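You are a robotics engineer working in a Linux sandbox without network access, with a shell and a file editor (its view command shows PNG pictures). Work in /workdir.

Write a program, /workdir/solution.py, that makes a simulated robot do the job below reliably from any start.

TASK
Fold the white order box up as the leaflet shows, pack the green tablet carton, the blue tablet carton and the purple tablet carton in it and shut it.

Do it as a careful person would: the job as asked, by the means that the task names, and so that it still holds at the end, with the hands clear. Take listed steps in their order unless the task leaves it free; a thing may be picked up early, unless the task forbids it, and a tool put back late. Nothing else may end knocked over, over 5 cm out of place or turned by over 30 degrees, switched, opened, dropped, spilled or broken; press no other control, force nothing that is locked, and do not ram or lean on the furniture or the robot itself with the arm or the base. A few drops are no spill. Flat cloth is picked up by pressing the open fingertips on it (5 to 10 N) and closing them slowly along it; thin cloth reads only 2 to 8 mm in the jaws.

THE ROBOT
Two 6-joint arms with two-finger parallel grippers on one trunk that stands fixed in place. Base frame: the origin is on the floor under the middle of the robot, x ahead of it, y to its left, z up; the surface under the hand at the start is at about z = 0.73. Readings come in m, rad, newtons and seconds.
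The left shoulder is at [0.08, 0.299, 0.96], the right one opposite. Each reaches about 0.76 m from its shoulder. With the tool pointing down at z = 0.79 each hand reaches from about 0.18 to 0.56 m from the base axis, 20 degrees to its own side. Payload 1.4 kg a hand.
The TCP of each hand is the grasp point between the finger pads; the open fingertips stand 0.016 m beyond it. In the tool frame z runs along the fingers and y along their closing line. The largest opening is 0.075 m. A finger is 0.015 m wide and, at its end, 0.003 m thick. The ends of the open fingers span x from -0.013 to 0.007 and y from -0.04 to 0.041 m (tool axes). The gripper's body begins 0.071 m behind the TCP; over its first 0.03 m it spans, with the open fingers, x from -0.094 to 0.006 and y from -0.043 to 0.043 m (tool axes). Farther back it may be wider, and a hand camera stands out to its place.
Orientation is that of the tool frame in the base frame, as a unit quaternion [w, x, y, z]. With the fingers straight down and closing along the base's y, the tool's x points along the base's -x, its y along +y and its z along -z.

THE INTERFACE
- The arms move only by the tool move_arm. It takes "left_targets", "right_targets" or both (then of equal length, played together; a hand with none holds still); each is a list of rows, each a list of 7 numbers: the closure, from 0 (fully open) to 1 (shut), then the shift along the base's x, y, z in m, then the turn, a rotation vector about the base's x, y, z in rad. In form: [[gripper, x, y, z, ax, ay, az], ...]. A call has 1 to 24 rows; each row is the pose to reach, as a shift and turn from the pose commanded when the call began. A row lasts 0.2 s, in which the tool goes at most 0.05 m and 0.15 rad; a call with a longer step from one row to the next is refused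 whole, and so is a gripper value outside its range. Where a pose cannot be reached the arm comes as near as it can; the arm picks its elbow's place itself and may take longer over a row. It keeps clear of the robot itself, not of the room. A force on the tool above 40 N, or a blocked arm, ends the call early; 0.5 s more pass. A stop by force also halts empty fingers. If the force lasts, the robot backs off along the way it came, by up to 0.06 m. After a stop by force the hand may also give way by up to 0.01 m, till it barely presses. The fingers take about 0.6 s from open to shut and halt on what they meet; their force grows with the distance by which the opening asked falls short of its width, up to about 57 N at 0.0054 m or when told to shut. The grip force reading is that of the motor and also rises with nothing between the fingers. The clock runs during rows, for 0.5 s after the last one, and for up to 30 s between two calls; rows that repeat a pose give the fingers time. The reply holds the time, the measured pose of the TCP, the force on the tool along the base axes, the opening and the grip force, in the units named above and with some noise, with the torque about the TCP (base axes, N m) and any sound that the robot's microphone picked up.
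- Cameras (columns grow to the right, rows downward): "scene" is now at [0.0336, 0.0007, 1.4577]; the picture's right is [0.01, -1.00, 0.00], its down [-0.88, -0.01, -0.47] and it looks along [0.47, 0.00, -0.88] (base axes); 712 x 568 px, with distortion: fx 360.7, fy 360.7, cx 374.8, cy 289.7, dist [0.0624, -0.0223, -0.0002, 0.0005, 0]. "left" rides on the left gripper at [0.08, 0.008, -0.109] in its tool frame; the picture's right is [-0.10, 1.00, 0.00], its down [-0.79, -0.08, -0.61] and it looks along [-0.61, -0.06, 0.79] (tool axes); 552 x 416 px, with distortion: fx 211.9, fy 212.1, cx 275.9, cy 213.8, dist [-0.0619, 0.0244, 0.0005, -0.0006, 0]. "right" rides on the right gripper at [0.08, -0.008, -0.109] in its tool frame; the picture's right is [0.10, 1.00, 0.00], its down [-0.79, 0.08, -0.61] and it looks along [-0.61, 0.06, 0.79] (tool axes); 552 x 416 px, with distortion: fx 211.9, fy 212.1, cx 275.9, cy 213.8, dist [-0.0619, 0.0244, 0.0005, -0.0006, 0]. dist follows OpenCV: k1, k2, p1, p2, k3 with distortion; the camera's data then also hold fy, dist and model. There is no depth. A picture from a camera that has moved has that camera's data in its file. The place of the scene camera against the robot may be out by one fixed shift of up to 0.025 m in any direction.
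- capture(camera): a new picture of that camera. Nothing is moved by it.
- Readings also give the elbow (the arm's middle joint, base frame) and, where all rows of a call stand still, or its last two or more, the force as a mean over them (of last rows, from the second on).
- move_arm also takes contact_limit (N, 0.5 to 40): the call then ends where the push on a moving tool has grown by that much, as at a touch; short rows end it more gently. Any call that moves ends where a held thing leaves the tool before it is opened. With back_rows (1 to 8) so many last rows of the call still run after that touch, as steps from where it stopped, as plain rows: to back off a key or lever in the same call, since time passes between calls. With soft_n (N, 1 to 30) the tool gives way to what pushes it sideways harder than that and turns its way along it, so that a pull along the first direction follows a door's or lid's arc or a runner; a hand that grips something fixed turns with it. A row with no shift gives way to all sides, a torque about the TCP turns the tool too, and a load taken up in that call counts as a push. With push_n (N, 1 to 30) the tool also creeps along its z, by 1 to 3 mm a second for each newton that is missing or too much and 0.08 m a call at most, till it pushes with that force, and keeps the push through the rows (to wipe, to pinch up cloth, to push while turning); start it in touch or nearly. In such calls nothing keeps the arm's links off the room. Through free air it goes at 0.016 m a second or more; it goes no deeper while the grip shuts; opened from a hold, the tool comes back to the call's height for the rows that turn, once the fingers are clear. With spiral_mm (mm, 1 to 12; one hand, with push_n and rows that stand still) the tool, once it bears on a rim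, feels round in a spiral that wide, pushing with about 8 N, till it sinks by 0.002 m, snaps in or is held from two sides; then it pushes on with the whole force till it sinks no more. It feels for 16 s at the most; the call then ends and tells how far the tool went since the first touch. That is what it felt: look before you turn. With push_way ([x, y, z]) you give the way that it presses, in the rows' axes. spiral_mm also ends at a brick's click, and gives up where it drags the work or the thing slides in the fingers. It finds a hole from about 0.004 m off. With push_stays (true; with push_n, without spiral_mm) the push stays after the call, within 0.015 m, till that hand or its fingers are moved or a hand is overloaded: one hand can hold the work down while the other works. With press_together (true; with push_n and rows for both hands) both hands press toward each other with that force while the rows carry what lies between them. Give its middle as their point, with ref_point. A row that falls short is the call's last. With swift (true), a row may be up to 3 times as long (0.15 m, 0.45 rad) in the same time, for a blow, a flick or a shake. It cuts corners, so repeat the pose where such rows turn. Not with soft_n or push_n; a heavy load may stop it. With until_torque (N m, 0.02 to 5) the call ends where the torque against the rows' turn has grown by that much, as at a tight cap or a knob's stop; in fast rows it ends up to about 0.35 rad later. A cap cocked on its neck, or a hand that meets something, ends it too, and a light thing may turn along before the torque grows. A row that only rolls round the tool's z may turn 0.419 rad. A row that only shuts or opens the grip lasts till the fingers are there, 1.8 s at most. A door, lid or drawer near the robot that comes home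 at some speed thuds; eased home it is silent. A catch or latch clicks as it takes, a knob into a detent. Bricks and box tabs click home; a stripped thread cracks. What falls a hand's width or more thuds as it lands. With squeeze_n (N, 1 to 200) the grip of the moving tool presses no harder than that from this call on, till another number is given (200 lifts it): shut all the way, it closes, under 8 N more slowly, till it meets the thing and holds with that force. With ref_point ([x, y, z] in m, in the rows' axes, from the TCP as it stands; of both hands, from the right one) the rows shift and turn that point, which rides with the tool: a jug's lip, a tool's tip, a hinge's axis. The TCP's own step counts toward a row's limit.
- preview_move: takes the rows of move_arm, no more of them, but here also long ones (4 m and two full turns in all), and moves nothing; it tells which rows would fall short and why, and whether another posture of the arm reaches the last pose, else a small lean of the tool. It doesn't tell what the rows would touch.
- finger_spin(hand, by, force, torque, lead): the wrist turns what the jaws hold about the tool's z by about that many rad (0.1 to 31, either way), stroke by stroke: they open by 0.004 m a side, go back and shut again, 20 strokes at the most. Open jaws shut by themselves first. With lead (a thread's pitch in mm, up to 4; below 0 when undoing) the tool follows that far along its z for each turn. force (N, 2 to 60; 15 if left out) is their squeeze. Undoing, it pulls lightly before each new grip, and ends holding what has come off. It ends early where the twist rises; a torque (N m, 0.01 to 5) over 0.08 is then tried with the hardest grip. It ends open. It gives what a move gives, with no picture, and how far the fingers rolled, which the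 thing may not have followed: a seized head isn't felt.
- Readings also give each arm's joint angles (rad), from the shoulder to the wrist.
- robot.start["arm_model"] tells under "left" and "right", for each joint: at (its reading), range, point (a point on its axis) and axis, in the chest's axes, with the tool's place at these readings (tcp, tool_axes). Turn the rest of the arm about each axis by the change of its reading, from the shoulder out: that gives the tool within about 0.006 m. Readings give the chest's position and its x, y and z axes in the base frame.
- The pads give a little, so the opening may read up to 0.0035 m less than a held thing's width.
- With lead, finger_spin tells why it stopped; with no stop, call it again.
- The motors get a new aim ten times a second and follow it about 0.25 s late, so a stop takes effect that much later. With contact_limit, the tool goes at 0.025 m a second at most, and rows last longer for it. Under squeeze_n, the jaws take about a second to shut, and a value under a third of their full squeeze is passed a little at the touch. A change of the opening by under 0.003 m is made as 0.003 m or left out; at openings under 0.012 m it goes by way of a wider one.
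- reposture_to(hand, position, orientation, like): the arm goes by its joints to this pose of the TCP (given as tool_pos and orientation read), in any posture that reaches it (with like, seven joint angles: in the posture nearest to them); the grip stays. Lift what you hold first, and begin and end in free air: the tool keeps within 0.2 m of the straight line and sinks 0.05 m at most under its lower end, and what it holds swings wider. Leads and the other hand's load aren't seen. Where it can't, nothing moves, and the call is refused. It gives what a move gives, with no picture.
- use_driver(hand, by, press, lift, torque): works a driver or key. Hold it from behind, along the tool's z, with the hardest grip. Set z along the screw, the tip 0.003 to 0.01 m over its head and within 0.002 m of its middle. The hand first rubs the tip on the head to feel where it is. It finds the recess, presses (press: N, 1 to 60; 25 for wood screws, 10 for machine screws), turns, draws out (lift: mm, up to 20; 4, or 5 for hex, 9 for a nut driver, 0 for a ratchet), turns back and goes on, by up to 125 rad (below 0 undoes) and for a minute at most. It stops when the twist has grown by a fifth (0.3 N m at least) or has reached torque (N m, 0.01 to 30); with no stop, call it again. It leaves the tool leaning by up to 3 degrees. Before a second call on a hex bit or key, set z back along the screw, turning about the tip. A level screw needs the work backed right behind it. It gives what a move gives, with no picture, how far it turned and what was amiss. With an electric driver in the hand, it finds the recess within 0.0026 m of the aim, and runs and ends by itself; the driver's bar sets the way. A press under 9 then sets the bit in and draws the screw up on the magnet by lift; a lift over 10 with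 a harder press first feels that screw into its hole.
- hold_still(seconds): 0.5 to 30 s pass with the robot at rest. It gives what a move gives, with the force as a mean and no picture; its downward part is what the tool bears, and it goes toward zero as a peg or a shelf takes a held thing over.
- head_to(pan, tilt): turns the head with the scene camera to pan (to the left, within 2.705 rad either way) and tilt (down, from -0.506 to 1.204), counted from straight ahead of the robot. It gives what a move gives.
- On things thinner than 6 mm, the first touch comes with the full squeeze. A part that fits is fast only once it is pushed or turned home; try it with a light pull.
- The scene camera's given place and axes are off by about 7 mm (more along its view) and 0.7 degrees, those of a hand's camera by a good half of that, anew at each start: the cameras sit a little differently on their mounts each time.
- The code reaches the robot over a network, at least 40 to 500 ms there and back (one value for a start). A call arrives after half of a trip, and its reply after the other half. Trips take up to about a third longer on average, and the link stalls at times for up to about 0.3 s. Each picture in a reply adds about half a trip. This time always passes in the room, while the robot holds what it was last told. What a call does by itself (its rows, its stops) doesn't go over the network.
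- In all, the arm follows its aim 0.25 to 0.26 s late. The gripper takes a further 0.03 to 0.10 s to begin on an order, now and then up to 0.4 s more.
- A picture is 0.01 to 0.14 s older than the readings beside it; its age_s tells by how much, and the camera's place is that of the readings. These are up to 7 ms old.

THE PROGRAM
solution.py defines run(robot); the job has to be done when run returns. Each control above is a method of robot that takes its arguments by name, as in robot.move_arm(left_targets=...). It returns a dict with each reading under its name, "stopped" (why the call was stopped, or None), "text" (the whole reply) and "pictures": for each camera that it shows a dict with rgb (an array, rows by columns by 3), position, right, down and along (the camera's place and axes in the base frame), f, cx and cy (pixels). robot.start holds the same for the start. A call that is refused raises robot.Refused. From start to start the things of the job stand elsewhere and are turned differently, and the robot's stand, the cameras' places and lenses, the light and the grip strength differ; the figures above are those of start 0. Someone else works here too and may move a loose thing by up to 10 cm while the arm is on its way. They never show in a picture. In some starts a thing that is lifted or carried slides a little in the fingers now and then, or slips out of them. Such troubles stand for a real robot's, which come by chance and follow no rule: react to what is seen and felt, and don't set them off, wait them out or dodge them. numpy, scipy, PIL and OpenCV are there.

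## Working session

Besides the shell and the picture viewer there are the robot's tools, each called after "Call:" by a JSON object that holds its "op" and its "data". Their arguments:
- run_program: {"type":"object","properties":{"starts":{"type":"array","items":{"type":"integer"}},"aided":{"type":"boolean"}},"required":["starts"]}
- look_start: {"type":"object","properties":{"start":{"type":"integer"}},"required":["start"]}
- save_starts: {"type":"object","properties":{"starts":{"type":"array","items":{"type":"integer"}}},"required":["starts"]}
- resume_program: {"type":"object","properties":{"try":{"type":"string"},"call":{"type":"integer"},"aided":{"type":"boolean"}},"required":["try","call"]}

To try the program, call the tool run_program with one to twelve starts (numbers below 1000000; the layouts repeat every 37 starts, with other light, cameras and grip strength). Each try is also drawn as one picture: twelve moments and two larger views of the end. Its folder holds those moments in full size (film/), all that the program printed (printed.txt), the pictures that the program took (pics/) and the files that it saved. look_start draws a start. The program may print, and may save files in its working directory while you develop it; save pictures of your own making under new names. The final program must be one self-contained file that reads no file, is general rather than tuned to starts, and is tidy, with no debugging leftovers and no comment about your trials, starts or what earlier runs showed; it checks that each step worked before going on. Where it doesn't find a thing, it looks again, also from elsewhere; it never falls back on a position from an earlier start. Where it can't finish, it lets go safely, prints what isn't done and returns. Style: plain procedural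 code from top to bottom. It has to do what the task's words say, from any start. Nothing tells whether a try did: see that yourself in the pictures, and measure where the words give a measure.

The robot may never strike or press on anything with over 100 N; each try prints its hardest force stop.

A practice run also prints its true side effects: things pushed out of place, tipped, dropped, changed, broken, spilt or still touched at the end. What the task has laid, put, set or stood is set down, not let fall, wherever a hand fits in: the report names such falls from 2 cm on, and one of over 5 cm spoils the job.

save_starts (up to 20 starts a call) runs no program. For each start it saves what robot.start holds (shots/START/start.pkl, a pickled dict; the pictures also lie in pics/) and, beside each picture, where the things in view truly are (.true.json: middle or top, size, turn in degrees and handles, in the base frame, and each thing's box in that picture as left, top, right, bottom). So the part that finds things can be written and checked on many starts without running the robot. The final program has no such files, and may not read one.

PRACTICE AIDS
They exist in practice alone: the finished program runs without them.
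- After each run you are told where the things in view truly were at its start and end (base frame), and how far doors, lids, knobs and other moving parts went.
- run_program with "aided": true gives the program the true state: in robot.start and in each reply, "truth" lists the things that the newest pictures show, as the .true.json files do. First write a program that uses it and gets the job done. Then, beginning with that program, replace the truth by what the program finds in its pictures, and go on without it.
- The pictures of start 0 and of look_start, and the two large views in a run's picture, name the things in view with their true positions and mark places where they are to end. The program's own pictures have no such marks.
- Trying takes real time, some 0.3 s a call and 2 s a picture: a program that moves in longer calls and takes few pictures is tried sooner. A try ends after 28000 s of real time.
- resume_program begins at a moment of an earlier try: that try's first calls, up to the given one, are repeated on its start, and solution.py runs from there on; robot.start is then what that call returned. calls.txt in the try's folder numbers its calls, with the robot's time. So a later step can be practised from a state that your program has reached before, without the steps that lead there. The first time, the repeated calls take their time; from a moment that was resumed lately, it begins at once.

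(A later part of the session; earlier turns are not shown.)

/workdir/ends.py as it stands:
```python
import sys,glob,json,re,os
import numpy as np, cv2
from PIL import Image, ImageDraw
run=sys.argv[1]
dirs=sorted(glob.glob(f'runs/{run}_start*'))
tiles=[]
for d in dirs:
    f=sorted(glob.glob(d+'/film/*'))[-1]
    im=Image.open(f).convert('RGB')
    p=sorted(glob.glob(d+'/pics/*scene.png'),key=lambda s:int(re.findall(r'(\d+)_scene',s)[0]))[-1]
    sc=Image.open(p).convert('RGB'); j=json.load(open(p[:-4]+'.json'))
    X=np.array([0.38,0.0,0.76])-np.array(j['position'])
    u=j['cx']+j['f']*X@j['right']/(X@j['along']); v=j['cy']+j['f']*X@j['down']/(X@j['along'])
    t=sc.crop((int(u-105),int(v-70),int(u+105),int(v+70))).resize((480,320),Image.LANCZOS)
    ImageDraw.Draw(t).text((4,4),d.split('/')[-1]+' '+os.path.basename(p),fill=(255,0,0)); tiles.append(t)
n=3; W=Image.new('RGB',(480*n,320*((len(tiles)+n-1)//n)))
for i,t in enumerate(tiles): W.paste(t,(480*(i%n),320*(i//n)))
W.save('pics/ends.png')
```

Call:
{"op": "run_program", "data": {"starts": [208,209,210,211,212,213,214,215,216,217,218,219]}}

```text
start 208: the program ran to its end; ended at 1225 s after 738 calls; force stops 0; side effects: none; picture: runs/095_start208/film.png
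truly, at the start (base frame, m): white order box middle [0.432, -0.127, 0.731], turned 145.0 degrees; green tablet carton middle [0.383, 0.116, 0.738], turned 140.0 degrees; white order box inside top [0.431, -0.129, 0.733], turned 145.0 degrees; blue tablet carton middle [0.665, -0.071, 0.738], turned 174.0 degrees; purple tablet carton middle [0.489, -0.418, 0.738], turned -158.0 degrees; white order box right side middle [0.344, -0.066, 0.731], turned to 0.0 degrees (shut 90.0, open 0.0); white order box right front ear middle [0.39, -0.001, 0.731], turned to -0.0 degrees (shut 90.0, open 0.0); white order box right back ear middle [0.3, -0.128, 0.731], turned to 0.0 degrees (shut 90.0, open 0.0); white order box lid middle [0.346, -0.249, 0.731], turned to -0.0 degrees (shut 90.0, open 0.0); white order box lid flap middle [0.307, -0.305, 0.731], turned to 0.0 degrees (shut 90.0, open 0.0); white order box right lid wing middle [0.265, -0.196, 0.731], turned to 0.0 degrees (shut 90.0, open 0.0); white order box back wall middle [0.387, -0.19, 0.731], turned to -0.0 degrees (shut 90.0, open 0.0); white order box left lid wing middle [0.423, -0.307, 0.731], turned to 0.0 degrees (shut 90.0, open 0.0); white order box left back ear middle [0.475, -0.251, 0.731], turned to 0.0 degrees (shut 90.0, open 0.0); white order box front wall middle [0.476, -0.064, 0.731], turned to -0.0 degrees (shut 90.0, open 0.0); white order box wall top middle [0.49, -0.045, 0.731], turned to -0.0 degrees (shut 90.0, open 0.0)
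truly, at the end (base frame, m): white order box middle [0.378, -0.065, 0.731], turned 171.0 degrees; green tablet carton middle [0.381, -0.064, 0.741], turned 81.0 degrees; white order box inside top [0.378, -0.066, 0.733], turned 171.0 degrees; blue tablet carton middle [0.328, -0.062, 0.741], turned -98.0 degrees; purple tablet carton middle [0.427, -0.082, 0.741], turned -101.0 degrees; grooved post middle [0.443, -0.524, 0.794], turned -90.0 degrees; grooved post middle [0.443, -0.58, 0.794], turned -90.0 degrees; grooved post middle [0.443, -0.636, 0.794], turned -90.0 degrees; peg board middle [0.443, -0.58, 0.744], turned -90.0 degrees
truly, parts that move: white order box right side turns from 90 (shut) to 0 (open) degrees: 0 at the start, 0 to 146.4 on the way, 89.8 at the end; white order box right front ear turns from 90 (shut) to 0 (open) degrees: -0 at the start, -27.9 to 167.8 on the way, 89.5 at the end; white order box right back ear turns from 90 (shut) to 0 (open) degrees: 0 at the start, -27.9 to 172 on the way, 90.2 at the end; white order box lid turns from 90 (shut) to 0 (open) degrees: -0 at the start, -2 to 96.3 on the way, 96.3 at the end; white order box lid flap turns from 90 (shut) to 0 (open) degrees: 0 at the start, 0 to 103.7 on the way, 83.2 at the end; white order box right lid wing turns from 90 (shut) to 0 (open) degrees: 0 at the start, 0 to 168.6 on the way, 90.3 at the end; white order box back wall turns from 90 (shut) to 0 (open) degrees: -0 at the start, -0.3 to 90.7 on the way, 87.3 at the end; white order box left lid wing turns from 90 (shut) to 0 (open) degrees: 0 at the start, 0 to 169.8 on the way, 97.8 at the end
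The box is folded, packed and shut.

start 209: the program ran to its end; ended at 1188 s after 651 calls; force stops 0; side effects: none; picture: runs/095_start209/film.png
truly, at the start (base frame, m): white order box middle [0.463, 0.181, 0.731], turned -114.0 degrees; green tablet carton middle [0.32, 0.338, 0.738], turned 13.0 degrees; white order box inside top [0.465, 0.181, 0.733], turned -114.0 degrees; blue tablet carton middle [0.564, 0.359, 0.738], turned -140.0 degrees; purple tablet carton middle [0.401, -0.086, 0.738], turned 168.0 degrees; white order box right front ear middle [0.348, 0.115, 0.731], turned to -0.0 degrees (shut 90.0, open 0.0); white order box right side middle [0.42, 0.083, 0.731], turned to 0.0 degrees (shut 90.0, open 0.0); white order box inner wall middle [0.349, 0.231, 0.731], turned to 0.0 degrees (shut 90.0, open 0.0); white order box wall top middle [0.37, 0.222, 0.731], turned to -0.0 degrees (shut 90.0, open 0.0); white order box right back ear middle [0.491, 0.053, 0.731], turned to 0.0 degrees (shut 90.0, open 0.0); white order box front wall middle [0.392, 0.212, 0.731], turned to -0.0 degrees (shut 90.0, open 0.0); white order box left front ear middle [0.434, 0.311, 0.731], turned to -0.0 degrees (shut 90.0, open 0.0); white order box back wall middle [0.534, 0.15, 0.731], turned to -0.0 degrees (shut 90.0, open 0.0); white order box right lid wing middle [0.563, 0.032, 0.731], turned to 0.0 degrees (shut 90.0, open 0.0); white order box left side middle [0.506, 0.28, 0.731], turned to 0.0 degrees (shut 90.0, open 0.0); white order box lid middle [0.6, 0.122, 0.731], turned to -0.0 degrees (shut 90.0, open 0.0)
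truly, at the end (base frame, m): white order box middle [0.366, 0.066, 0.731], turned 3.0 degrees; green tablet carton middle [0.354, 0.071, 0.741], turned -86.0 degrees; white order box inside top [0.366, 0.067, 0.733], turned 3.0 degrees; blue tablet carton middle [0.314, 0.068, 0.741], turned -86.0 degrees; purple tablet carton middle [0.416, 0.071, 0.741], turned -87.0 degrees; grooved post middle [0.443, -0.436, 0.794], turned -90.0 degrees; grooved post middle [0.443, -0.38, 0.794], turned -90.0 degrees; grooved post middle [0.443, -0.324, 0.794], turned -90.0 degrees; peg board middle [0.443, -0.38, 0.744], turned -90.0 degrees
truly, parts that move: white order box right front ear turns from 90 (shut) to 0 (open) degrees: -0 at the start, -28.5 to 172 on the way, 89.5 at the end; white order box right side turns from 90 (shut) to 0 (open) degrees: 0 at the start, 0 to 146.6 on the way, 89.8 at the end; white order box inner wall turns from 90 (shut) to 0 (open) degrees: 0 at the start, -2.3 to 110 on the way, 96 at the end; white order box wall top turns from 90 (shut) to 0 (open) degrees: -0 at the start, -0 to 99 on the way, 84.1 at the end; white order box right back ear turns from 90 (shut) to 0 (open) degrees: 0 at the start, -28.5 to 172 on the way, 87.9 at the end; white order box front wall turns from 90 (shut) to 0 (open) degrees: -0 at the start, -0.1 to 90.7 on the way, 89.4 at the end; white order box left front ear turns from 90 (shut) to 0 (open) degrees: -0 at the start, -19.9 to 169.1 on the way, 89.5 at the end; white order box back wall turns from 90 (shut) to 0 (open) degrees: -0 at the start, -0.5 to 90.7 on the way, 87.3 at the end
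The box is folded, packed and shut.

start 210: the program ran to its end; ended at 1088 s after 674 calls; force stops 0; side effects: none; picture: runs/095_start210/film.png
truly, at the start (base frame, m): white order box middle [0.345, 0.02, 0.731], turned -93.0 degrees; green tablet carton middle [0.277, 0.215, 0.738], turned 51.0 degrees; white order box inside top [0.346, 0.02, 0.733], turned -93.0 degrees; blue tablet carton middle [0.603, 0.251, 0.738], turned -107.0 degrees; purple tablet carton middle [0.367, -0.24, 0.738], turned 57.0 degrees; white order box right side middle [0.34, -0.087, 0.731], turned to 0.0 degrees (shut 90.0, open 0.0); white order box right front ear middle [0.261, -0.083, 0.731], turned to -0.0 degrees (shut 90.0, open 0.0); white order box right back ear middle [0.416, -0.09, 0.731], turned to 0.0 degrees (shut 90.0, open 0.0); white order box front wall middle [0.267, 0.024, 0.731], turned to -0.0 degrees (shut 90.0, open 0.0); white order box wall top middle [0.243, 0.025, 0.731], turned to -0.0 degrees (shut 90.0, open 0.0); white order box back wall middle [0.422, 0.016, 0.731], turned to -0.0 degrees (shut 90.0, open 0.0); white order box inner wall middle [0.22, 0.026, 0.731], turned to 0.0 degrees (shut 90.0, open 0.0); white order box right lid wing middle [0.492, -0.084, 0.731], turned to 0.0 degrees (shut 90.0, open 0.0); white order box left side middle [0.349, 0.127, 0.731], turned to 0.0 degrees (shut 90.0, open 0.0); white order box left front ear middle [0.271, 0.13, 0.731], turned to -0.0 degrees (shut 90.0, open 0.0); white order box lid middle [0.494, 0.013, 0.731], turned to -0.0 degrees (shut 90.0, open 0.0)
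truly, at the end (base frame, m): white order box middle [0.368, 0.067, 0.731], turned -4.0 degrees; green tablet carton middle [0.369, 0.073, 0.741], turned 84.0 degrees; white order box inside top [0.368, 0.069, 0.733], turned -4.0 degrees; blue tablet carton middle [0.319, 0.075, 0.741], turned 86.0 degrees; purple tablet carton middle [0.421, 0.072, 0.741], turned 85.0 degrees; grooved post middle [0.393, -0.486, 0.794], turned -90.0 degrees; grooved post middle [0.393, -0.43, 0.794], turned -90.0 degrees; grooved post middle [0.393, -0.374, 0.794], turned -90.0 degrees; peg board middle [0.393, -0.43, 0.744], turned -90.0 degrees; battery middle [0.503, -0.485, 0.755], turned -90.0 degrees
truly, parts that move: white order box right side turns from 90 (shut) to 0 (open) degrees: 0 at the start, 0 to 142.1 on the way, 89.7 at the end; white order box right front ear turns from 90 (shut) to 0 (open) degrees: -0 at the start, -17.5 to 172 on the way, 89.5 at the end; white order box right back ear turns from 90 (shut) to 0 (open) degrees: 0 at the start, -17.4 to 172 on the way, 88 at the end; white order box front wall turns from 90 (shut) to 0 (open) degrees: -0 at the start, -0.3 to 90.8 on the way, 89.3 at the end; white order box wall top turns from 90 (shut) to 0 (open) degrees: -0 at the start, -0 to 98.3 on the way, 88.3 at the end; white order box back wall turns from 90 (shut) to 0 (open) degrees: -0 at the start, -0.3 to 90.7 on the way, 87 at the end; white order box inner wall turns from 90 (shut) to 0 (open) degrees: 0 at the start, -2.1 to 110 on the way, 91.9 at the end; white order box right lid wing turns from 90 (shut) to 0 (open) degrees: 0 at the start, 0 to 171.6 on the way, 95.5 at the end
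The box is folded, packed and shut.

start 211: the program ran to its end; ended at 1465 s after 708 calls; force stops 0; side effects: none; picture: runs/095_start211/film.png
truly, at the start (base frame, m): white order box middle [0.466, -0.005, 0.731], turned -114.0 degrees; green tablet carton middle [0.611, 0.194, 0.738], turned 111.0 degrees; white order box inside top [0.467, -0.005, 0.733], turned -114.0 degrees; blue tablet carton middle [0.519, 0.156, 0.738], turned -160.0 degrees; purple tablet carton middle [0.545, -0.26, 0.738], turned -92.0 degrees; white order box right side middle [0.423, -0.103, 0.731], turned to 0.0 degrees (shut 90.0, open 0.0); white order box right front ear middle [0.351, -0.071, 0.731], turned to -0.0 degrees (shut 90.0, open 0.0); white order box right back ear middle [0.493, -0.133, 0.731], turned to 0.0 degrees (shut 90.0, open 0.0); white order box front wall middle [0.395, 0.026, 0.731], turned to -0.0 degrees (shut 90.0, open 0.0); white order box wall top middle [0.373, 0.036, 0.731], turned to -0.0 degrees (shut 90.0, open 0.0); white order box inner wall middle [0.351, 0.045, 0.731], turned to 0.0 degrees (shut 90.0, open 0.0); white order box right lid wing middle [0.566, -0.154, 0.731], turned to 0.0 degrees (shut 90.0, open 0.0); white order box back wall middle [0.536, -0.035, 0.731], turned to -0.0 degrees (shut 90.0, open 0.0); grooved post middle [0.493, -0.424, 0.794], turned -90.0 degrees; white order box lid middle [0.602, -0.064, 0.731], turned to -0.0 degrees (shut 90.0, open 0.0); white order box left side middle [0.508, 0.094, 0.731], turned to 0.0 degrees (shut 90.0, open 0.0)
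truly, at the end (base frame, m): white order box middle [0.394, 0.094, 0.731], turned 4.0 degrees; green tablet carton middle [0.391, 0.104, 0.741], turned 94.0 degrees; white order box inside top [0.394, 0.096, 0.733], turned 4.0 degrees; blue tablet carton middle [0.34, 0.096, 0.741], turned 95.0 degrees; purple tablet carton middle [0.447, 0.101, 0.741], turned 93.0 degrees; grooved post middle [0.493, -0.536, 0.794], turned -90.0 degrees; grooved post middle [0.493, -0.48, 0.794], turned -90.0 degrees; grooved post middle [0.493, -0.424, 0.794], turned -90.0 degrees; peg board middle [0.493, -0.48, 0.744], turned -90.0 degrees
truly, parts that move: white order box right side turns from 90 (shut) to 0 (open) degrees: 0 at the start, 0 to 142.9 on the way, 89.8 at the end; white order box right front ear turns from 90 (shut) to 0 (open) degrees: -0 at the start, -19.7 to 169.3 on the way, 89.5 at the end; white order box right back ear turns from 90 (shut) to 0 (open) degrees: 0 at the start, -19.6 to 172 on the way, 94.7 at the end; white order box front wall turns from 90 (shut) to 0 (open) degrees: -0 at the start, -0.3 to 90 on the way, 89.3 at the end; white order box wall top turns from 90 (shut) to 0 (open) degrees: -0 at the start, -0 to 98.1 on the way, 81.9 at the end; white order box inner wall turns from 90 (shut) to 0 (open) degrees: 0 at the start, -1.8 to 110.5 on the way, 97 at the end; white order box right lid wing turns from 90 (shut) to 0 (open) degrees: 0 at the start, 0 to 168.6 on the way, 94.5 at the end; white order box back wall turns from 90 (shut) to 0 (open) degrees: -0 at the start, -0.2 to 90.7 on the way, 87 at the end
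The box is folded, packed and shut.

start 212: the program ran to its end; ended at 1319 s after 738 calls; force stops 0; side effects: none; picture: runs/095_start212/film.png
truly, at the start (base frame, m): white order box middle [0.487, -0.029, 0.731], turned -143.0 degrees; green tablet carton middle [0.365, 0.276, 0.738], turned 53.0 degrees; white order box inside top [0.488, -0.03, 0.733], turned -143.0 degrees; blue tablet carton middle [0.5, 0.249, 0.738], turned 116.0 degrees; purple tablet carton middle [0.399, -0.289, 0.738], turned 19.0 degrees; white order box right side middle [0.402, -0.093, 0.731], turned to 0.0 degrees (shut 90.0, open 0.0); white order box right front ear middle [0.354, -0.03, 0.731], turned to -0.0 degrees (shut 90.0, open 0.0); white order box right back ear middle [0.448, -0.154, 0.731], turned to 0.0 degrees (shut 90.0, open 0.0); white order box inner wall middle [0.412, 0.071, 0.731], turned to 0.0 degrees (shut 90.0, open 0.0); white order box wall top middle [0.426, 0.052, 0.731], turned to -0.0 degrees (shut 90.0, open 0.0); white order box front wall middle [0.44, 0.033, 0.731], turned to -0.0 degrees (shut 90.0, open 0.0); white order box right lid wing middle [0.501, -0.208, 0.731], turned to 0.0 degrees (shut 90.0, open 0.0); white order box back wall middle [0.534, -0.09, 0.731], turned to -0.0 degrees (shut 90.0, open 0.0); white order box left front ear middle [0.525, 0.099, 0.731], turned to -0.0 degrees (shut 90.0, open 0.0); grooved post middle [0.493, -0.374, 0.794], turned -90.0 degrees; white order box lid middle [0.577, -0.148, 0.731], turned to -0.0 degrees (shut 90.0, open 0.0)
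truly, at the end (base frame, m): white order box middle [0.379, 0.073, 0.731], turned 7.0 degrees; green tablet carton middle [0.381, 0.077, 0.741], turned 97.0 degrees; white order box inside top [0.379, 0.075, 0.733], turned 7.0 degrees; blue tablet carton middle [0.43, 0.081, 0.741], turned -84.0 degrees; purple tablet carton middle [0.332, 0.072, 0.741], turned 96.0 degrees; grooved post middle [0.493, -0.486, 0.794], turned -90.0 degrees; grooved post middle [0.493, -0.43, 0.794], turned -90.0 degrees; grooved post middle [0.493, -0.374, 0.794], turned -90.0 degrees
truly, parts that move: white order box right side turns from 90 (shut) to 0 (open) degrees: 0 at the start, 0 to 145.7 on the way, 89.7 at the end; white order box right front ear turns from 90 (shut) to 0 (open) degrees: -0 at the start, -27.3 to 170.9 on the way, 89.5 at the end; white order box right back ear turns from 90 (shut) to 0 (open) degrees: 0 at the start, -27.3 to 172 on the way, 88.1 at the end; white order box inner wall turns from 90 (shut) to 0 (open) degrees: 0 at the start, -1.6 to 111 on the way, 93.7 at the end; white order box wall top turns from 90 (shut) to 0 (open) degrees: -0 at the start, -0 to 98.2 on the way, 86.6 at the end; white order box front wall turns from 90 (shut) to 0 (open) degrees: -0 at the start, -0.5 to 90.7 on the way, 89.3 at the end; white order box right lid wing turns from 90 (shut) to 0 (open) degrees: 0 at the start, 0 to 170.4 on the way, 95.6 at the end; white order box back wall turns from 90 (shut) to 0 (open) degrees: -0 at the start, -0.6 to 90.7 on the way, 87.1 at the end
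The box is folded, packed and shut.

start 213: the program ran to its end; ended at 1162 s after 688 calls; force stops 0; side effects: none; picture: runs/095_start213/film.png
truly, at the start (base frame, m): white order box middle [0.333, 0.003, 0.731], turned -106.0 degrees; green tablet carton middle [0.289, 0.258, 0.738], turned -4.0 degrees; white order box inside top [0.335, 0.003, 0.733], turned -106.0 degrees; blue tablet carton middle [0.597, 0.121, 0.738], turned -67.0 degrees; purple tablet carton middle [0.495, -0.277, 0.738], turned 40.0 degrees; white order box right side middle [0.303, -0.099, 0.731], turned to 0.0 degrees (shut 90.0, open 0.0); white order box left side middle [0.363, 0.106, 0.731], turned to 0.0 degrees (shut 90.0, open 0.0); white order box right back ear middle [0.376, -0.121, 0.731], turned to 0.0 degrees (shut 90.0, open 0.0); white order box left front ear middle [0.288, 0.128, 0.731], turned to -0.0 degrees (shut 90.0, open 0.0); white order box right front ear middle [0.227, -0.077, 0.731], turned to -0.0 degrees (shut 90.0, open 0.0); white order box left back ear middle [0.437, 0.084, 0.731], turned to 0.0 degrees (shut 90.0, open 0.0); white order box back wall middle [0.407, -0.019, 0.731], turned to -0.0 degrees (shut 90.0, open 0.0); white order box right lid wing middle [0.451, -0.132, 0.731], turned to 0.0 degrees (shut 90.0, open 0.0); white order box front wall middle [0.259, 0.025, 0.731], turned to -0.0 degrees (shut 90.0, open 0.0); white order box wall top middle [0.236, 0.032, 0.731], turned to -0.0 degrees (shut 90.0, open 0.0); white order box lid middle [0.476, -0.039, 0.731], turned to -0.0 degrees (shut 90.0, open 0.0)
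truly, at the end (base frame, m): white order box middle [0.374, 0.045, 0.731], turned -5.0 degrees; green tablet carton middle [0.372, 0.048, 0.741], turned 88.0 degrees; white order box inside top [0.374, 0.047, 0.733], turned -5.0 degrees; blue tablet carton middle [0.427, 0.044, 0.741], turned 85.0 degrees; purple tablet carton middle [0.322, 0.06, 0.741], turned -95.0 degrees; grooved post middle [0.393, -0.486, 0.794], turned -90.0 degrees; grooved post middle [0.393, -0.43, 0.794], turned -90.0 degrees; grooved post middle [0.393, -0.374, 0.794], turned -90.0 degrees; peg board middle [0.393, -0.43, 0.744], turned -90.0 degrees; battery middle [0.503, -0.485, 0.755], turned -90.0 degrees
truly, parts that move: white order box right side turns from 90 (shut) to 0 (open) degrees: 0 at the start, 0 to 141.5 on the way, 89.7 at the end; white order box left side turns from 90 (shut) to 0 (open) degrees: 0 at the start, 0 to 142.1 on the way, 89.7 at the end; white order box right back ear turns from 90 (shut) to 0 (open) degrees: 0 at the start, -16 to 172 on the way, 87.4 at the end; white order box left front ear turns from 90 (shut) to 0 (open) degrees: -0 at the start, -17.4 to 166.7 on the way, 89.5 at the end; white order box right front ear turns from 90 (shut) to 0 (open) degrees: -0 at the start, -16 to 172 on the way, 89.5 at the end; white order box left back ear turns from 90 (shut) to 0 (open) degrees: 0 at the start, -17.4 to 172 on the way, 94.2 at the end; white order box back wall turns from 90 (shut) to 0 (open) degrees: -0 at the start, -0.3 to 90.7 on the way, 86.9 at the end; white order box right lid wing turns from 90 (shut) to 0 (open) degrees: 0 at the start, 0 to 170 on the way, 94 at the end
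The box is folded, packed and shut.

start 214: the program ran to its end; ended at 1277 s after 701 calls; force stops 0; side effects: none; picture: runs/095_start214/film.png
truly, at the start (base frame, m): white order box middle [0.473, -0.013, 0.731], turned -76.0 degrees; green tablet carton middle [0.594, 0.187, 0.738], turned 3.0 degrees; white order box inside top [0.475, -0.013, 0.733], turned -76.0 degrees; blue tablet carton middle [0.317, 0.159, 0.738], turned -148.0 degrees; purple tablet carton middle [0.375, -0.238, 0.738], turned -117.0 degrees; white order box right front ear middle [0.423, -0.136, 0.731], turned to -0.0 degrees (shut 90.0, open 0.0); white order box inner wall middle [0.352, -0.044, 0.731], turned to 0.0 degrees (shut 90.0, open 0.0); white order box wall top middle [0.375, -0.038, 0.731], turned to 0.0 degrees (shut 90.0, open 0.0); white order box left front ear middle [0.37, 0.071, 0.731], turned to -0.0 degrees (shut 90.0, open 0.0); white order box front wall middle [0.398, -0.032, 0.731], turned to -0.0 degrees (shut 90.0, open 0.0); white order box right side middle [0.499, -0.117, 0.731], turned to 0.0 degrees (shut 90.0, open 0.0); white order box left side middle [0.447, 0.091, 0.731], turned to 0.0 degrees (shut 90.0, open 0.0); white order box right back ear middle [0.574, -0.098, 0.731], turned to 0.0 degrees (shut 90.0, open 0.0); white order box left back ear middle [0.521, 0.109, 0.731], turned to 0.0 degrees (shut 90.0, open 0.0); grooved post middle [0.443, -0.474, 0.794], turned -90.0 degrees; white order box back wall middle [0.548, 0.006, 0.731], turned to 0.0 degrees (shut 90.0, open 0.0)
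truly, at the end (base frame, m): white order box middle [0.377, 0.083, 0.731], turned 1.0 degrees; green tablet carton middle [0.377, 0.089, 0.741], turned 92.0 degrees; white order box inside top [0.377, 0.085, 0.733], turned 1.0 degrees; blue tablet carton middle [0.326, 0.088, 0.741], turned 93.0 degrees; purple tablet carton middle [0.429, 0.092, 0.741], turned 91.0 degrees; grooved post middle [0.443, -0.53, 0.794], turned -90.0 degrees; grooved post middle [0.443, -0.474, 0.794], turned -90.0 degrees; grooved post middle [0.443, -0.586, 0.794], turned -90.0 degrees; peg board middle [0.443, -0.53, 0.744], turned -90.0 degrees
truly, parts that move: white order box right front ear turns from 90 (shut) to 0 (open) degrees: -0 at the start, -13.8 to 156 on the way, 89.5 at the end; white order box inner wall turns from 90 (shut) to 0 (open) degrees: 0 at the start, -1.6 to 109.2 on the way, 94.5 at the end; white order box wall top turns from 90 (shut) to 0 (open) degrees: 0 at the start, 0 to 96.1 on the way, 84.4 at the end; white order box left front ear turns from 90 (shut) to 0 (open) degrees: -0 at the start, -20.4 to 169 on the way, 89.5 at the end; white order box front wall turns from 90 (shut) to 0 (open) degrees: -0 at the start, -0.3 to 89.9 on the way, 89.3 at the end; white order box right side turns from 90 (shut) to 0 (open) degrees: 0 at the start, 0 to 140.7 on the way, 91.1 at the end; white order box left side turns from 90 (shut) to 0 (open) degrees: 0 at the start, 0 to 143.2 on the way, 89.8 at the end; white order box right back ear turns from 90 (shut) to 0 (open) degrees: 0 at the start, -13.8 to 172 on the way, 88.5 at the end
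The box is folded, packed and shut.

start 215: the program ran to its end; ended at 1299 s after 707 calls; force stops 0; side effects: none; picture: runs/095_start215/film.png
truly, at the start (base frame, m): white order box middle [0.401, 0.018, 0.731], turned -57.0 degrees; green tablet carton middle [0.299, 0.197, 0.738], turned 34.0 degrees; white order box inside top [0.402, 0.019, 0.733], turned -57.0 degrees; blue tablet carton middle [0.505, 0.242, 0.738], turned 2.0 degrees; purple tablet carton middle [0.294, -0.316, 0.738], turned 157.0 degrees; white order box inner wall middle [0.296, -0.05, 0.731], turned to 0.0 degrees (shut 90.0, open 0.0); white order box wall top middle [0.316, -0.038, 0.731], turned to -0.0 degrees (shut 90.0, open 0.0); white order box right front ear middle [0.393, -0.115, 0.731], turned to -0.0 degrees (shut 90.0, open 0.0); white order box front wall middle [0.336, -0.025, 0.731], turned to -0.0 degrees (shut 90.0, open 0.0); white order box right side middle [0.459, -0.072, 0.731], turned to 0.0 degrees (shut 90.0, open 0.0); white order box left side middle [0.342, 0.107, 0.731], turned to 0.0 degrees (shut 90.0, open 0.0); white order box left front ear middle [0.276, 0.064, 0.731], turned to -0.0 degrees (shut 90.0, open 0.0); white order box left back ear middle [0.407, 0.149, 0.731], turned to 0.0 degrees (shut 90.0, open 0.0); white order box right back ear middle [0.523, -0.03, 0.731], turned to 0.0 degrees (shut 90.0, open 0.0); white order box back wall middle [0.465, 0.06, 0.731], turned to -0.0 degrees (shut 90.0, open 0.0); white order box left lid wing middle [0.475, 0.181, 0.731], turned to 0.0 degrees (shut 90.0, open 0.0)
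truly, at the end (base frame, m): white order box middle [0.371, -0.057, 0.731], turned -176.0 degrees; green tablet carton middle [0.367, -0.061, 0.741], turned -89.0 degrees; white order box inside top [0.371, -0.059, 0.733], turned -176.0 degrees; blue tablet carton middle [0.316, -0.072, 0.741], turned -86.0 degrees; purple tablet carton middle [0.418, -0.06, 0.741], turned 93.0 degrees; grooved post middle [0.393, -0.53, 0.794], turned -90.0 degrees; grooved post middle [0.393, -0.474, 0.794], turned -90.0 degrees; grooved post middle [0.393, -0.586, 0.794], turned -90.0 degrees; peg board middle [0.393, -0.53, 0.744], turned -90.0 degrees; battery middle [0.503, -0.523, 0.755], turned -90.0 degrees
truly, parts that move: white order box inner wall turns from 90 (shut) to 0 (open) degrees: 0 at the start, -1.8 to 109.4 on the way, 89.5 at the end; white order box wall top turns from 90 (shut) to 0 (open) degrees: -0 at the start, -0 to 98.4 on the way, 90.7 at the end; white order box right front ear turns from 90 (shut) to 0 (open) degrees: -0 at the start, -26.9 to 172 on the way, 89.5 at the end; white order box front wall turns from 90 (shut) to 0 (open) degrees: -0 at the start, -0.3 to 90.6 on the way, 89.3 at the end; white order box right side turns from 90 (shut) to 0 (open) degrees: 0 at the start, 0 to 145.5 on the way, 89.8 at the end; white order box left side turns from 90 (shut) to 0 (open) degrees: 0 at the start, 0 to 145.7 on the way, 89.8 at the end; white order box left front ear turns from 90 (shut) to 0 (open) degrees: -0 at the start, -27.3 to 172 on the way, 89.5 at the end; white order box left back ear turns from 90 (shut) to 0 (open) degrees: 0 at the start, -27.3 to 172 on the way, 89.3 at the end
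The box is folded, packed and shut.

start 216: the program ran to its end; ended at 1175 s after 743 calls; force stops 0; side effects: none; picture: runs/095_start216/film.png
truly, at the start (base frame, m): white order box middle [0.286, -0.076, 0.731], turned -86.0 degrees; green tablet carton middle [0.363, 0.108, 0.738], turned -167.0 degrees; white order box inside top [0.287, -0.076, 0.733], turned -86.0 degrees; blue tablet carton middle [0.498, 0.176, 0.738], turned 75.0 degrees; purple tablet carton middle [0.35, -0.298, 0.738], turned 155.0 degrees; white order box left back ear middle [0.354, 0.036, 0.731], turned to 0.0 degrees (shut 90.0, open 0.0); white order box left side middle [0.278, 0.031, 0.731], turned to 0.0 degrees (shut 90.0, open 0.0); white order box left lid wing middle [0.43, 0.032, 0.731], turned to 0.0 degrees (shut 90.0, open 0.0); white order box left front ear middle [0.199, 0.024, 0.731], turned to -0.0 degrees (shut 90.0, open 0.0); white order box front wall middle [0.209, -0.082, 0.731], turned to -0.0 degrees (shut 90.0, open 0.0); white order box wall top middle [0.185, -0.084, 0.731], turned to -0.0 degrees (shut 90.0, open 0.0); white order box back wall middle [0.363, -0.071, 0.731], turned to -0.0 degrees (shut 90.0, open 0.0); white order box inner wall middle [0.161, -0.086, 0.731], turned to -0.0 degrees (shut 90.0, open 0.0); white order box right front ear middle [0.215, -0.189, 0.731], turned to -0.0 degrees (shut 90.0, open 0.0); white order box right side middle [0.294, -0.183, 0.731], turned to 0.0 degrees (shut 90.0, open 0.0); white order box lid middle [0.435, -0.065, 0.731], turned to -0.0 degrees (shut 90.0, open 0.0)
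truly, at the end (base frame, m): white order box middle [0.376, -0.077, 0.731], turned 175.0 degrees; green tablet carton middle [0.378, -0.076, 0.741], turned -95.0 degrees; white order box inside top [0.376, -0.079, 0.733], turned 175.0 degrees; blue tablet carton middle [0.33, -0.081, 0.741], turned -97.0 degrees; purple tablet carton middle [0.427, -0.085, 0.741], turned 84.0 degrees; grooved post middle [0.343, -0.53, 0.794], turned -90.0 degrees; grooved post middle [0.343, -0.474, 0.794], turned -90.0 degrees; grooved post middle [0.343, -0.586, 0.794], turned -90.0 degrees; peg board middle [0.343, -0.53, 0.744], turned -90.0 degrees; battery middle [0.453, -0.523, 0.755], turned -90.0 degrees; battery middle [0.453, -0.585, 0.755], turned -90.0 degrees
truly, parts that move: white order box left back ear turns from 90 (shut) to 0 (open) degrees: 0 at the start, -22.2 to 172 on the way, 92.3 at the end; white order box left side turns from 90 (shut) to 0 (open) degrees: 0 at the start, 0 to 143.8 on the way, 89.7 at the end; white order box left lid wing turns from 90 (shut) to 0 (open) degrees: 0 at the start, 0 to 170.9 on the way, 94.5 at the end; white order box left front ear turns from 90 (shut) to 0 (open) degrees: -0 at the start, -22.2 to 172 on the way, 89.5 at the end; white order box front wall turns from 90 (shut) to 0 (open) degrees: -0 at the start, -0.2 to 90.1 on the way, 89.4 at the end; white order box wall top turns from 90 (shut) to 0 (open) degrees: -0 at the start, -0.1 to 99.7 on the way, 85.7 at the end; white order box back wall turns from 90 (shut) to 0 (open) degrees: -0 at the start, -0.4 to 90.7 on the way, 87 at the end; white order box inner wall turns from 90 (shut) to 0 (open) degrees: -0 at the start, -1.9 to 111.4 on the way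, 94.6 at the end
The box is folded, packed and shut.

start 217: the program ran to its end; ended at 1408 s after 716 calls; force stops 0; side effects: none; picture: runs/095_start217/film.png
truly, at the start (base frame, m): white order box middle [0.482, -0.013, 0.731], turned -72.0 degrees; green tablet carton middle [0.512, 0.233, 0.738], turned 117.0 degrees; white order box inside top [0.484, -0.012, 0.733], turned -72.0 degrees; blue tablet carton middle [0.651, 0.279, 0.738], turned 102.0 degrees; purple tablet carton middle [0.538, -0.234, 0.738], turned -69.0 degrees; white order box inner wall middle [0.364, -0.052, 0.731], turned to 0.0 degrees (shut 90.0, open 0.0); white order box wall top middle [0.386, -0.044, 0.731], turned to -0.0 degrees (shut 90.0, open 0.0); white order box front wall middle [0.409, -0.037, 0.731], turned to -0.0 degrees (shut 90.0, open 0.0); white order box right front ear middle [0.441, -0.139, 0.731], turned to -0.0 degrees (shut 90.0, open 0.0); white order box left front ear middle [0.374, 0.064, 0.731], turned to -0.0 degrees (shut 90.0, open 0.0); white order box right side middle [0.516, -0.115, 0.731], turned to 0.0 degrees (shut 90.0, open 0.0); white order box left side middle [0.449, 0.089, 0.731], turned to 0.0 degrees (shut 90.0, open 0.0); white order box back wall middle [0.556, 0.011, 0.731], turned to -0.0 degrees (shut 90.0, open 0.0); white order box right back ear middle [0.589, -0.09, 0.731], turned to 0.0 degrees (shut 90.0, open 0.0); grooved post middle [0.493, -0.374, 0.794], turned -90.0 degrees; white order box left back ear middle [0.522, 0.113, 0.731], turned to 0.0 degrees (shut 90.0, open 0.0)
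truly, at the end (base frame, m): white order box middle [0.385, 0.061, 0.731], turned 4.0 degrees; green tablet carton middle [0.387, 0.064, 0.741], turned 93.0 degrees; white order box inside top [0.385, 0.063, 0.733], turned 4.0 degrees; blue tablet carton middle [0.438, 0.073, 0.741], turned 93.0 degrees; purple tablet carton middle [0.34, 0.064, 0.741], turned 93.0 degrees; grooved post middle [0.493, -0.486, 0.794], turned -90.0 degrees; grooved post middle [0.493, -0.43, 0.794], turned -90.0 degrees; grooved post middle [0.493, -0.374, 0.794], turned -90.0 degrees
truly, parts that move: white order box inner wall turns from 90 (shut) to 0 (open) degrees: 0 at the start, -2 to 106.3 on the way, 86 at the end; white order box wall top turns from 90 (shut) to 0 (open) degrees: -0 at the start, -0 to 101.1 on the way, 94.3 at the end; white order box front wall turns from 90 (shut) to 0 (open) degrees: -0 at the start, -0.6 to 90.6 on the way, 89.4 at the end; white order box right front ear turns from 90 (shut) to 0 (open) degrees: -0 at the start, -27.9 to 157.8 on the way, 89.5 at the end; white order box left front ear turns from 90 (shut) to 0 (open) degrees: -0 at the start, -27.9 to 172 on the way, 89.5 at the end; white order box right side turns from 90 (shut) to 0 (open) degrees: 0 at the start, 0 to 146.2 on the way, 89.8 at the end; white order box left side turns from 90 (shut) to 0 (open) degrees: 0 at the start, 0 to 146.3 on the way, 90 at the end; white order box back wall turns from 90 (shut) to 0 (open) degrees: -0 at the start, -0.6 to 90.7 on the way, 87.1 at the end
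The box is folded, packed and shut.

start 218: the program ran to its end; ended at 1166 s after 656 calls; force stops 0; side effects: none; picture: runs/095_start218/film.png
truly, at the start (base frame, m): white order box middle [0.409, 0.128, 0.731], turned -149.0 degrees; green tablet carton middle [0.282, 0.284, 0.738], turned -149.0 degrees; white order box inside top [0.41, 0.127, 0.733], turned -149.0 degrees; blue tablet carton middle [0.479, 0.304, 0.738], turned -9.0 degrees; purple tablet carton middle [0.432, -0.164, 0.738], turned -58.0 degrees; white order box right back ear middle [0.358, 0.007, 0.731], turned to 0.0 degrees (shut 90.0, open 0.0); white order box right side middle [0.318, 0.073, 0.731], turned to 0.0 degrees (shut 90.0, open 0.0); white order box right lid wing middle [0.405, -0.051, 0.731], turned to 0.0 degrees (shut 90.0, open 0.0); white order box inner wall middle [0.345, 0.235, 0.731], turned to 0.0 degrees (shut 90.0, open 0.0); white order box wall top middle [0.357, 0.215, 0.731], turned to -0.0 degrees (shut 90.0, open 0.0); white order box right front ear middle [0.277, 0.14, 0.731], turned to -0.0 degrees (shut 90.0, open 0.0); white order box front wall middle [0.369, 0.194, 0.731], turned to -0.0 degrees (shut 90.0, open 0.0); white order box back wall middle [0.449, 0.062, 0.731], turned to -0.0 degrees (shut 90.0, open 0.0); white order box left front ear middle [0.46, 0.251, 0.731], turned to -0.0 degrees (shut 90.0, open 0.0); white order box lid middle [0.487, 0.001, 0.731], turned to -0.0 degrees (shut 90.0, open 0.0); white order box lid flap middle [0.522, -0.057, 0.731], turned to 0.0 degrees (shut 90.0, open 0.0)
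truly, at the end (base frame, m): white order box middle [0.375, 0.118, 0.731], turned 5.0 degrees; green tablet carton middle [0.378, 0.12, 0.741], turned -82.0 degrees; white order box inside top [0.375, 0.12, 0.733], turned 5.0 degrees; blue tablet carton middle [0.431, 0.125, 0.741], turned 95.0 degrees; purple tablet carton middle [0.325, 0.123, 0.741], turned 94.0 degrees; grooved post middle [0.393, -0.486, 0.794], turned -90.0 degrees; grooved post middle [0.393, -0.43, 0.794], turned -90.0 degrees; grooved post middle [0.393, -0.374, 0.794], turned -90.0 degrees; peg board middle [0.393, -0.43, 0.744], turned -90.0 degrees; battery middle [0.503, -0.485, 0.755], turned -90.0 degrees
truly, parts that move: white order box right back ear turns from 90 (shut) to 0 (open) degrees: 0 at the start, -28.9 to 172 on the way, 88.1 at the end; white order box right side turns from 90 (shut) to 0 (open) degrees: 0 at the start, 0 to 146.7 on the way, 89.8 at the end; white order box right lid wing turns from 90 (shut) to 0 (open) degrees: 0 at the start, 0 to 172 on the way, 96.3 at the end; white order box inner wall turns from 90 (shut) to 0 (open) degrees: 0 at the start, -0.8 to 110.3 on the way, 96.9 at the end; white order box wall top turns from 90 (shut) to 0 (open) degrees: -0 at the start, -0 to 98.1 on the way, 83.2 at the end; white order box right front ear turns from 90 (shut) to 0 (open) degrees: -0 at the start, -28.9 to 172 on the way, 89.5 at the end; white order box front wall turns from 90 (shut) to 0 (open) degrees: -0 at the start, -0.2 to 90.6 on the way, 89.4 at the end; white order box back wall turns from 90 (shut) to 0 (open) degrees: -0 at the start, -0.3 to 90.8 on the way, 87 at the end
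The box is folded, packed and shut.

start 219: the program ran to its end; ended at 1169 s after 703 calls; force stops 0; side effects: none; picture: runs/095_start219/film.png
truly, at the start (base frame, m): white order box middle [0.423, -0.096, 0.731], turned -119.0 degrees; green tablet carton middle [0.587, 0.169, 0.738], turned -47.0 degrees; white order box inside top [0.425, -0.097, 0.733], turned -119.0 degrees; blue tablet carton middle [0.454, 0.157, 0.738], turned -174.0 degrees; purple tablet carton middle [0.428, -0.33, 0.738], turned -70.0 degrees; white order box right side middle [0.371, -0.19, 0.731], turned to 0.0 degrees (shut 90.0, open 0.0); white order box right front ear middle [0.302, -0.152, 0.731], turned to -0.0 degrees (shut 90.0, open 0.0); white order box right back ear middle [0.439, -0.227, 0.731], turned to 0.0 degrees (shut 90.0, open 0.0); white order box front wall middle [0.355, -0.059, 0.731], turned to -0.0 degrees (shut 90.0, open 0.0); white order box wall top middle [0.334, -0.048, 0.731], turned to -0.0 degrees (shut 90.0, open 0.0); white order box back wall middle [0.491, -0.134, 0.731], turned to -0.0 degrees (shut 90.0, open 0.0); white order box inner wall middle [0.314, -0.036, 0.731], turned to 0.0 degrees (shut 90.0, open 0.0); white order box right lid wing middle [0.509, -0.254, 0.731], turned to 0.0 degrees (shut 90.0, open 0.0); white order box lid middle [0.554, -0.168, 0.731], turned to -0.0 degrees (shut 90.0, open 0.0); white order box left side middle [0.475, -0.003, 0.731], turned to 0.0 degrees (shut 90.0, open 0.0); white order box left front ear middle [0.406, 0.035, 0.731], turned to -0.0 degrees (shut 90.0, open 0.0)
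truly, at the end (base frame, m): white order box middle [0.374, 0.061, 0.731], turned 6.0 degrees; green tablet carton middle [0.371, 0.066, 0.741], turned -84.0 degrees; white order box inside top [0.374, 0.063, 0.733], turned 6.0 degrees; blue tablet carton middle [0.322, 0.061, 0.741], turned 93.0 degrees; purple tablet carton middle [0.419, 0.069, 0.741], turned -85.0 degrees; grooved post middle [0.443, -0.53, 0.794], turned -90.0 degrees; grooved post middle [0.443, -0.474, 0.794], turned -90.0 degrees; grooved post middle [0.443, -0.586, 0.794], turned -90.0 degrees; peg board middle [0.443, -0.53, 0.744], turned -90.0 degrees
truly, parts that move: white order box right side turns from 90 (shut) to 0 (open) degrees: 0 at the start, 0 to 146.6 on the way, 89.8 at the end; white order box right front ear turns from 90 (shut) to 0 (open) degrees: -0 at the start, -28.3 to 172 on the way, 89.5 at the end; white order box right back ear turns from 90 (shut) to 0 (open) degrees: 0 at the start, -28.3 to 172 on the way, 87.3 at the end; white order box front wall turns from 90 (shut) to 0 (open) degrees: -0 at the start, -0.3 to 90.3 on the way, 89.4 at the end; white order box wall top turns from 90 (shut) to 0 (open) degrees: -0 at the start, -0 to 98.3 on the way, 85.5 at the end; white order box back wall turns from 90 (shut) to 0 (open) degrees: -0 at the start, -0.5 to 90.7 on the way, 87 at the end; white order box inner wall turns from 90 (shut) to 0 (open) degrees: 0 at the start, -1.4 to 111.4 on the way, 94.8 at the end; white order box right lid wing turns from 90 (shut) to 0 (open) degrees: 0 at the start, 0 to 160.3 on the way, 88.6 at the end
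The box is folded, packed and shut.
```

```bash
cd /workdir && python3 ends.py 095; head -5 runs/095_start209/calls.txt | cut -c1-250; echo; cat runs/09[345]_start*/calls.txt | sed -E 's/[-0-9.]+//g' | cut -c1-110 | sort | uniq -c | sort -rn | head -30
```

```text
1 3.3 s move_arm
2 8.9 s move_arm
3 10.4 s move_arm
4 11.8 s head_to
5 13.0 s hold_still

  18568   s move_arm
   3794   s hold_still
   2927   s capture
     36   s head_to
```

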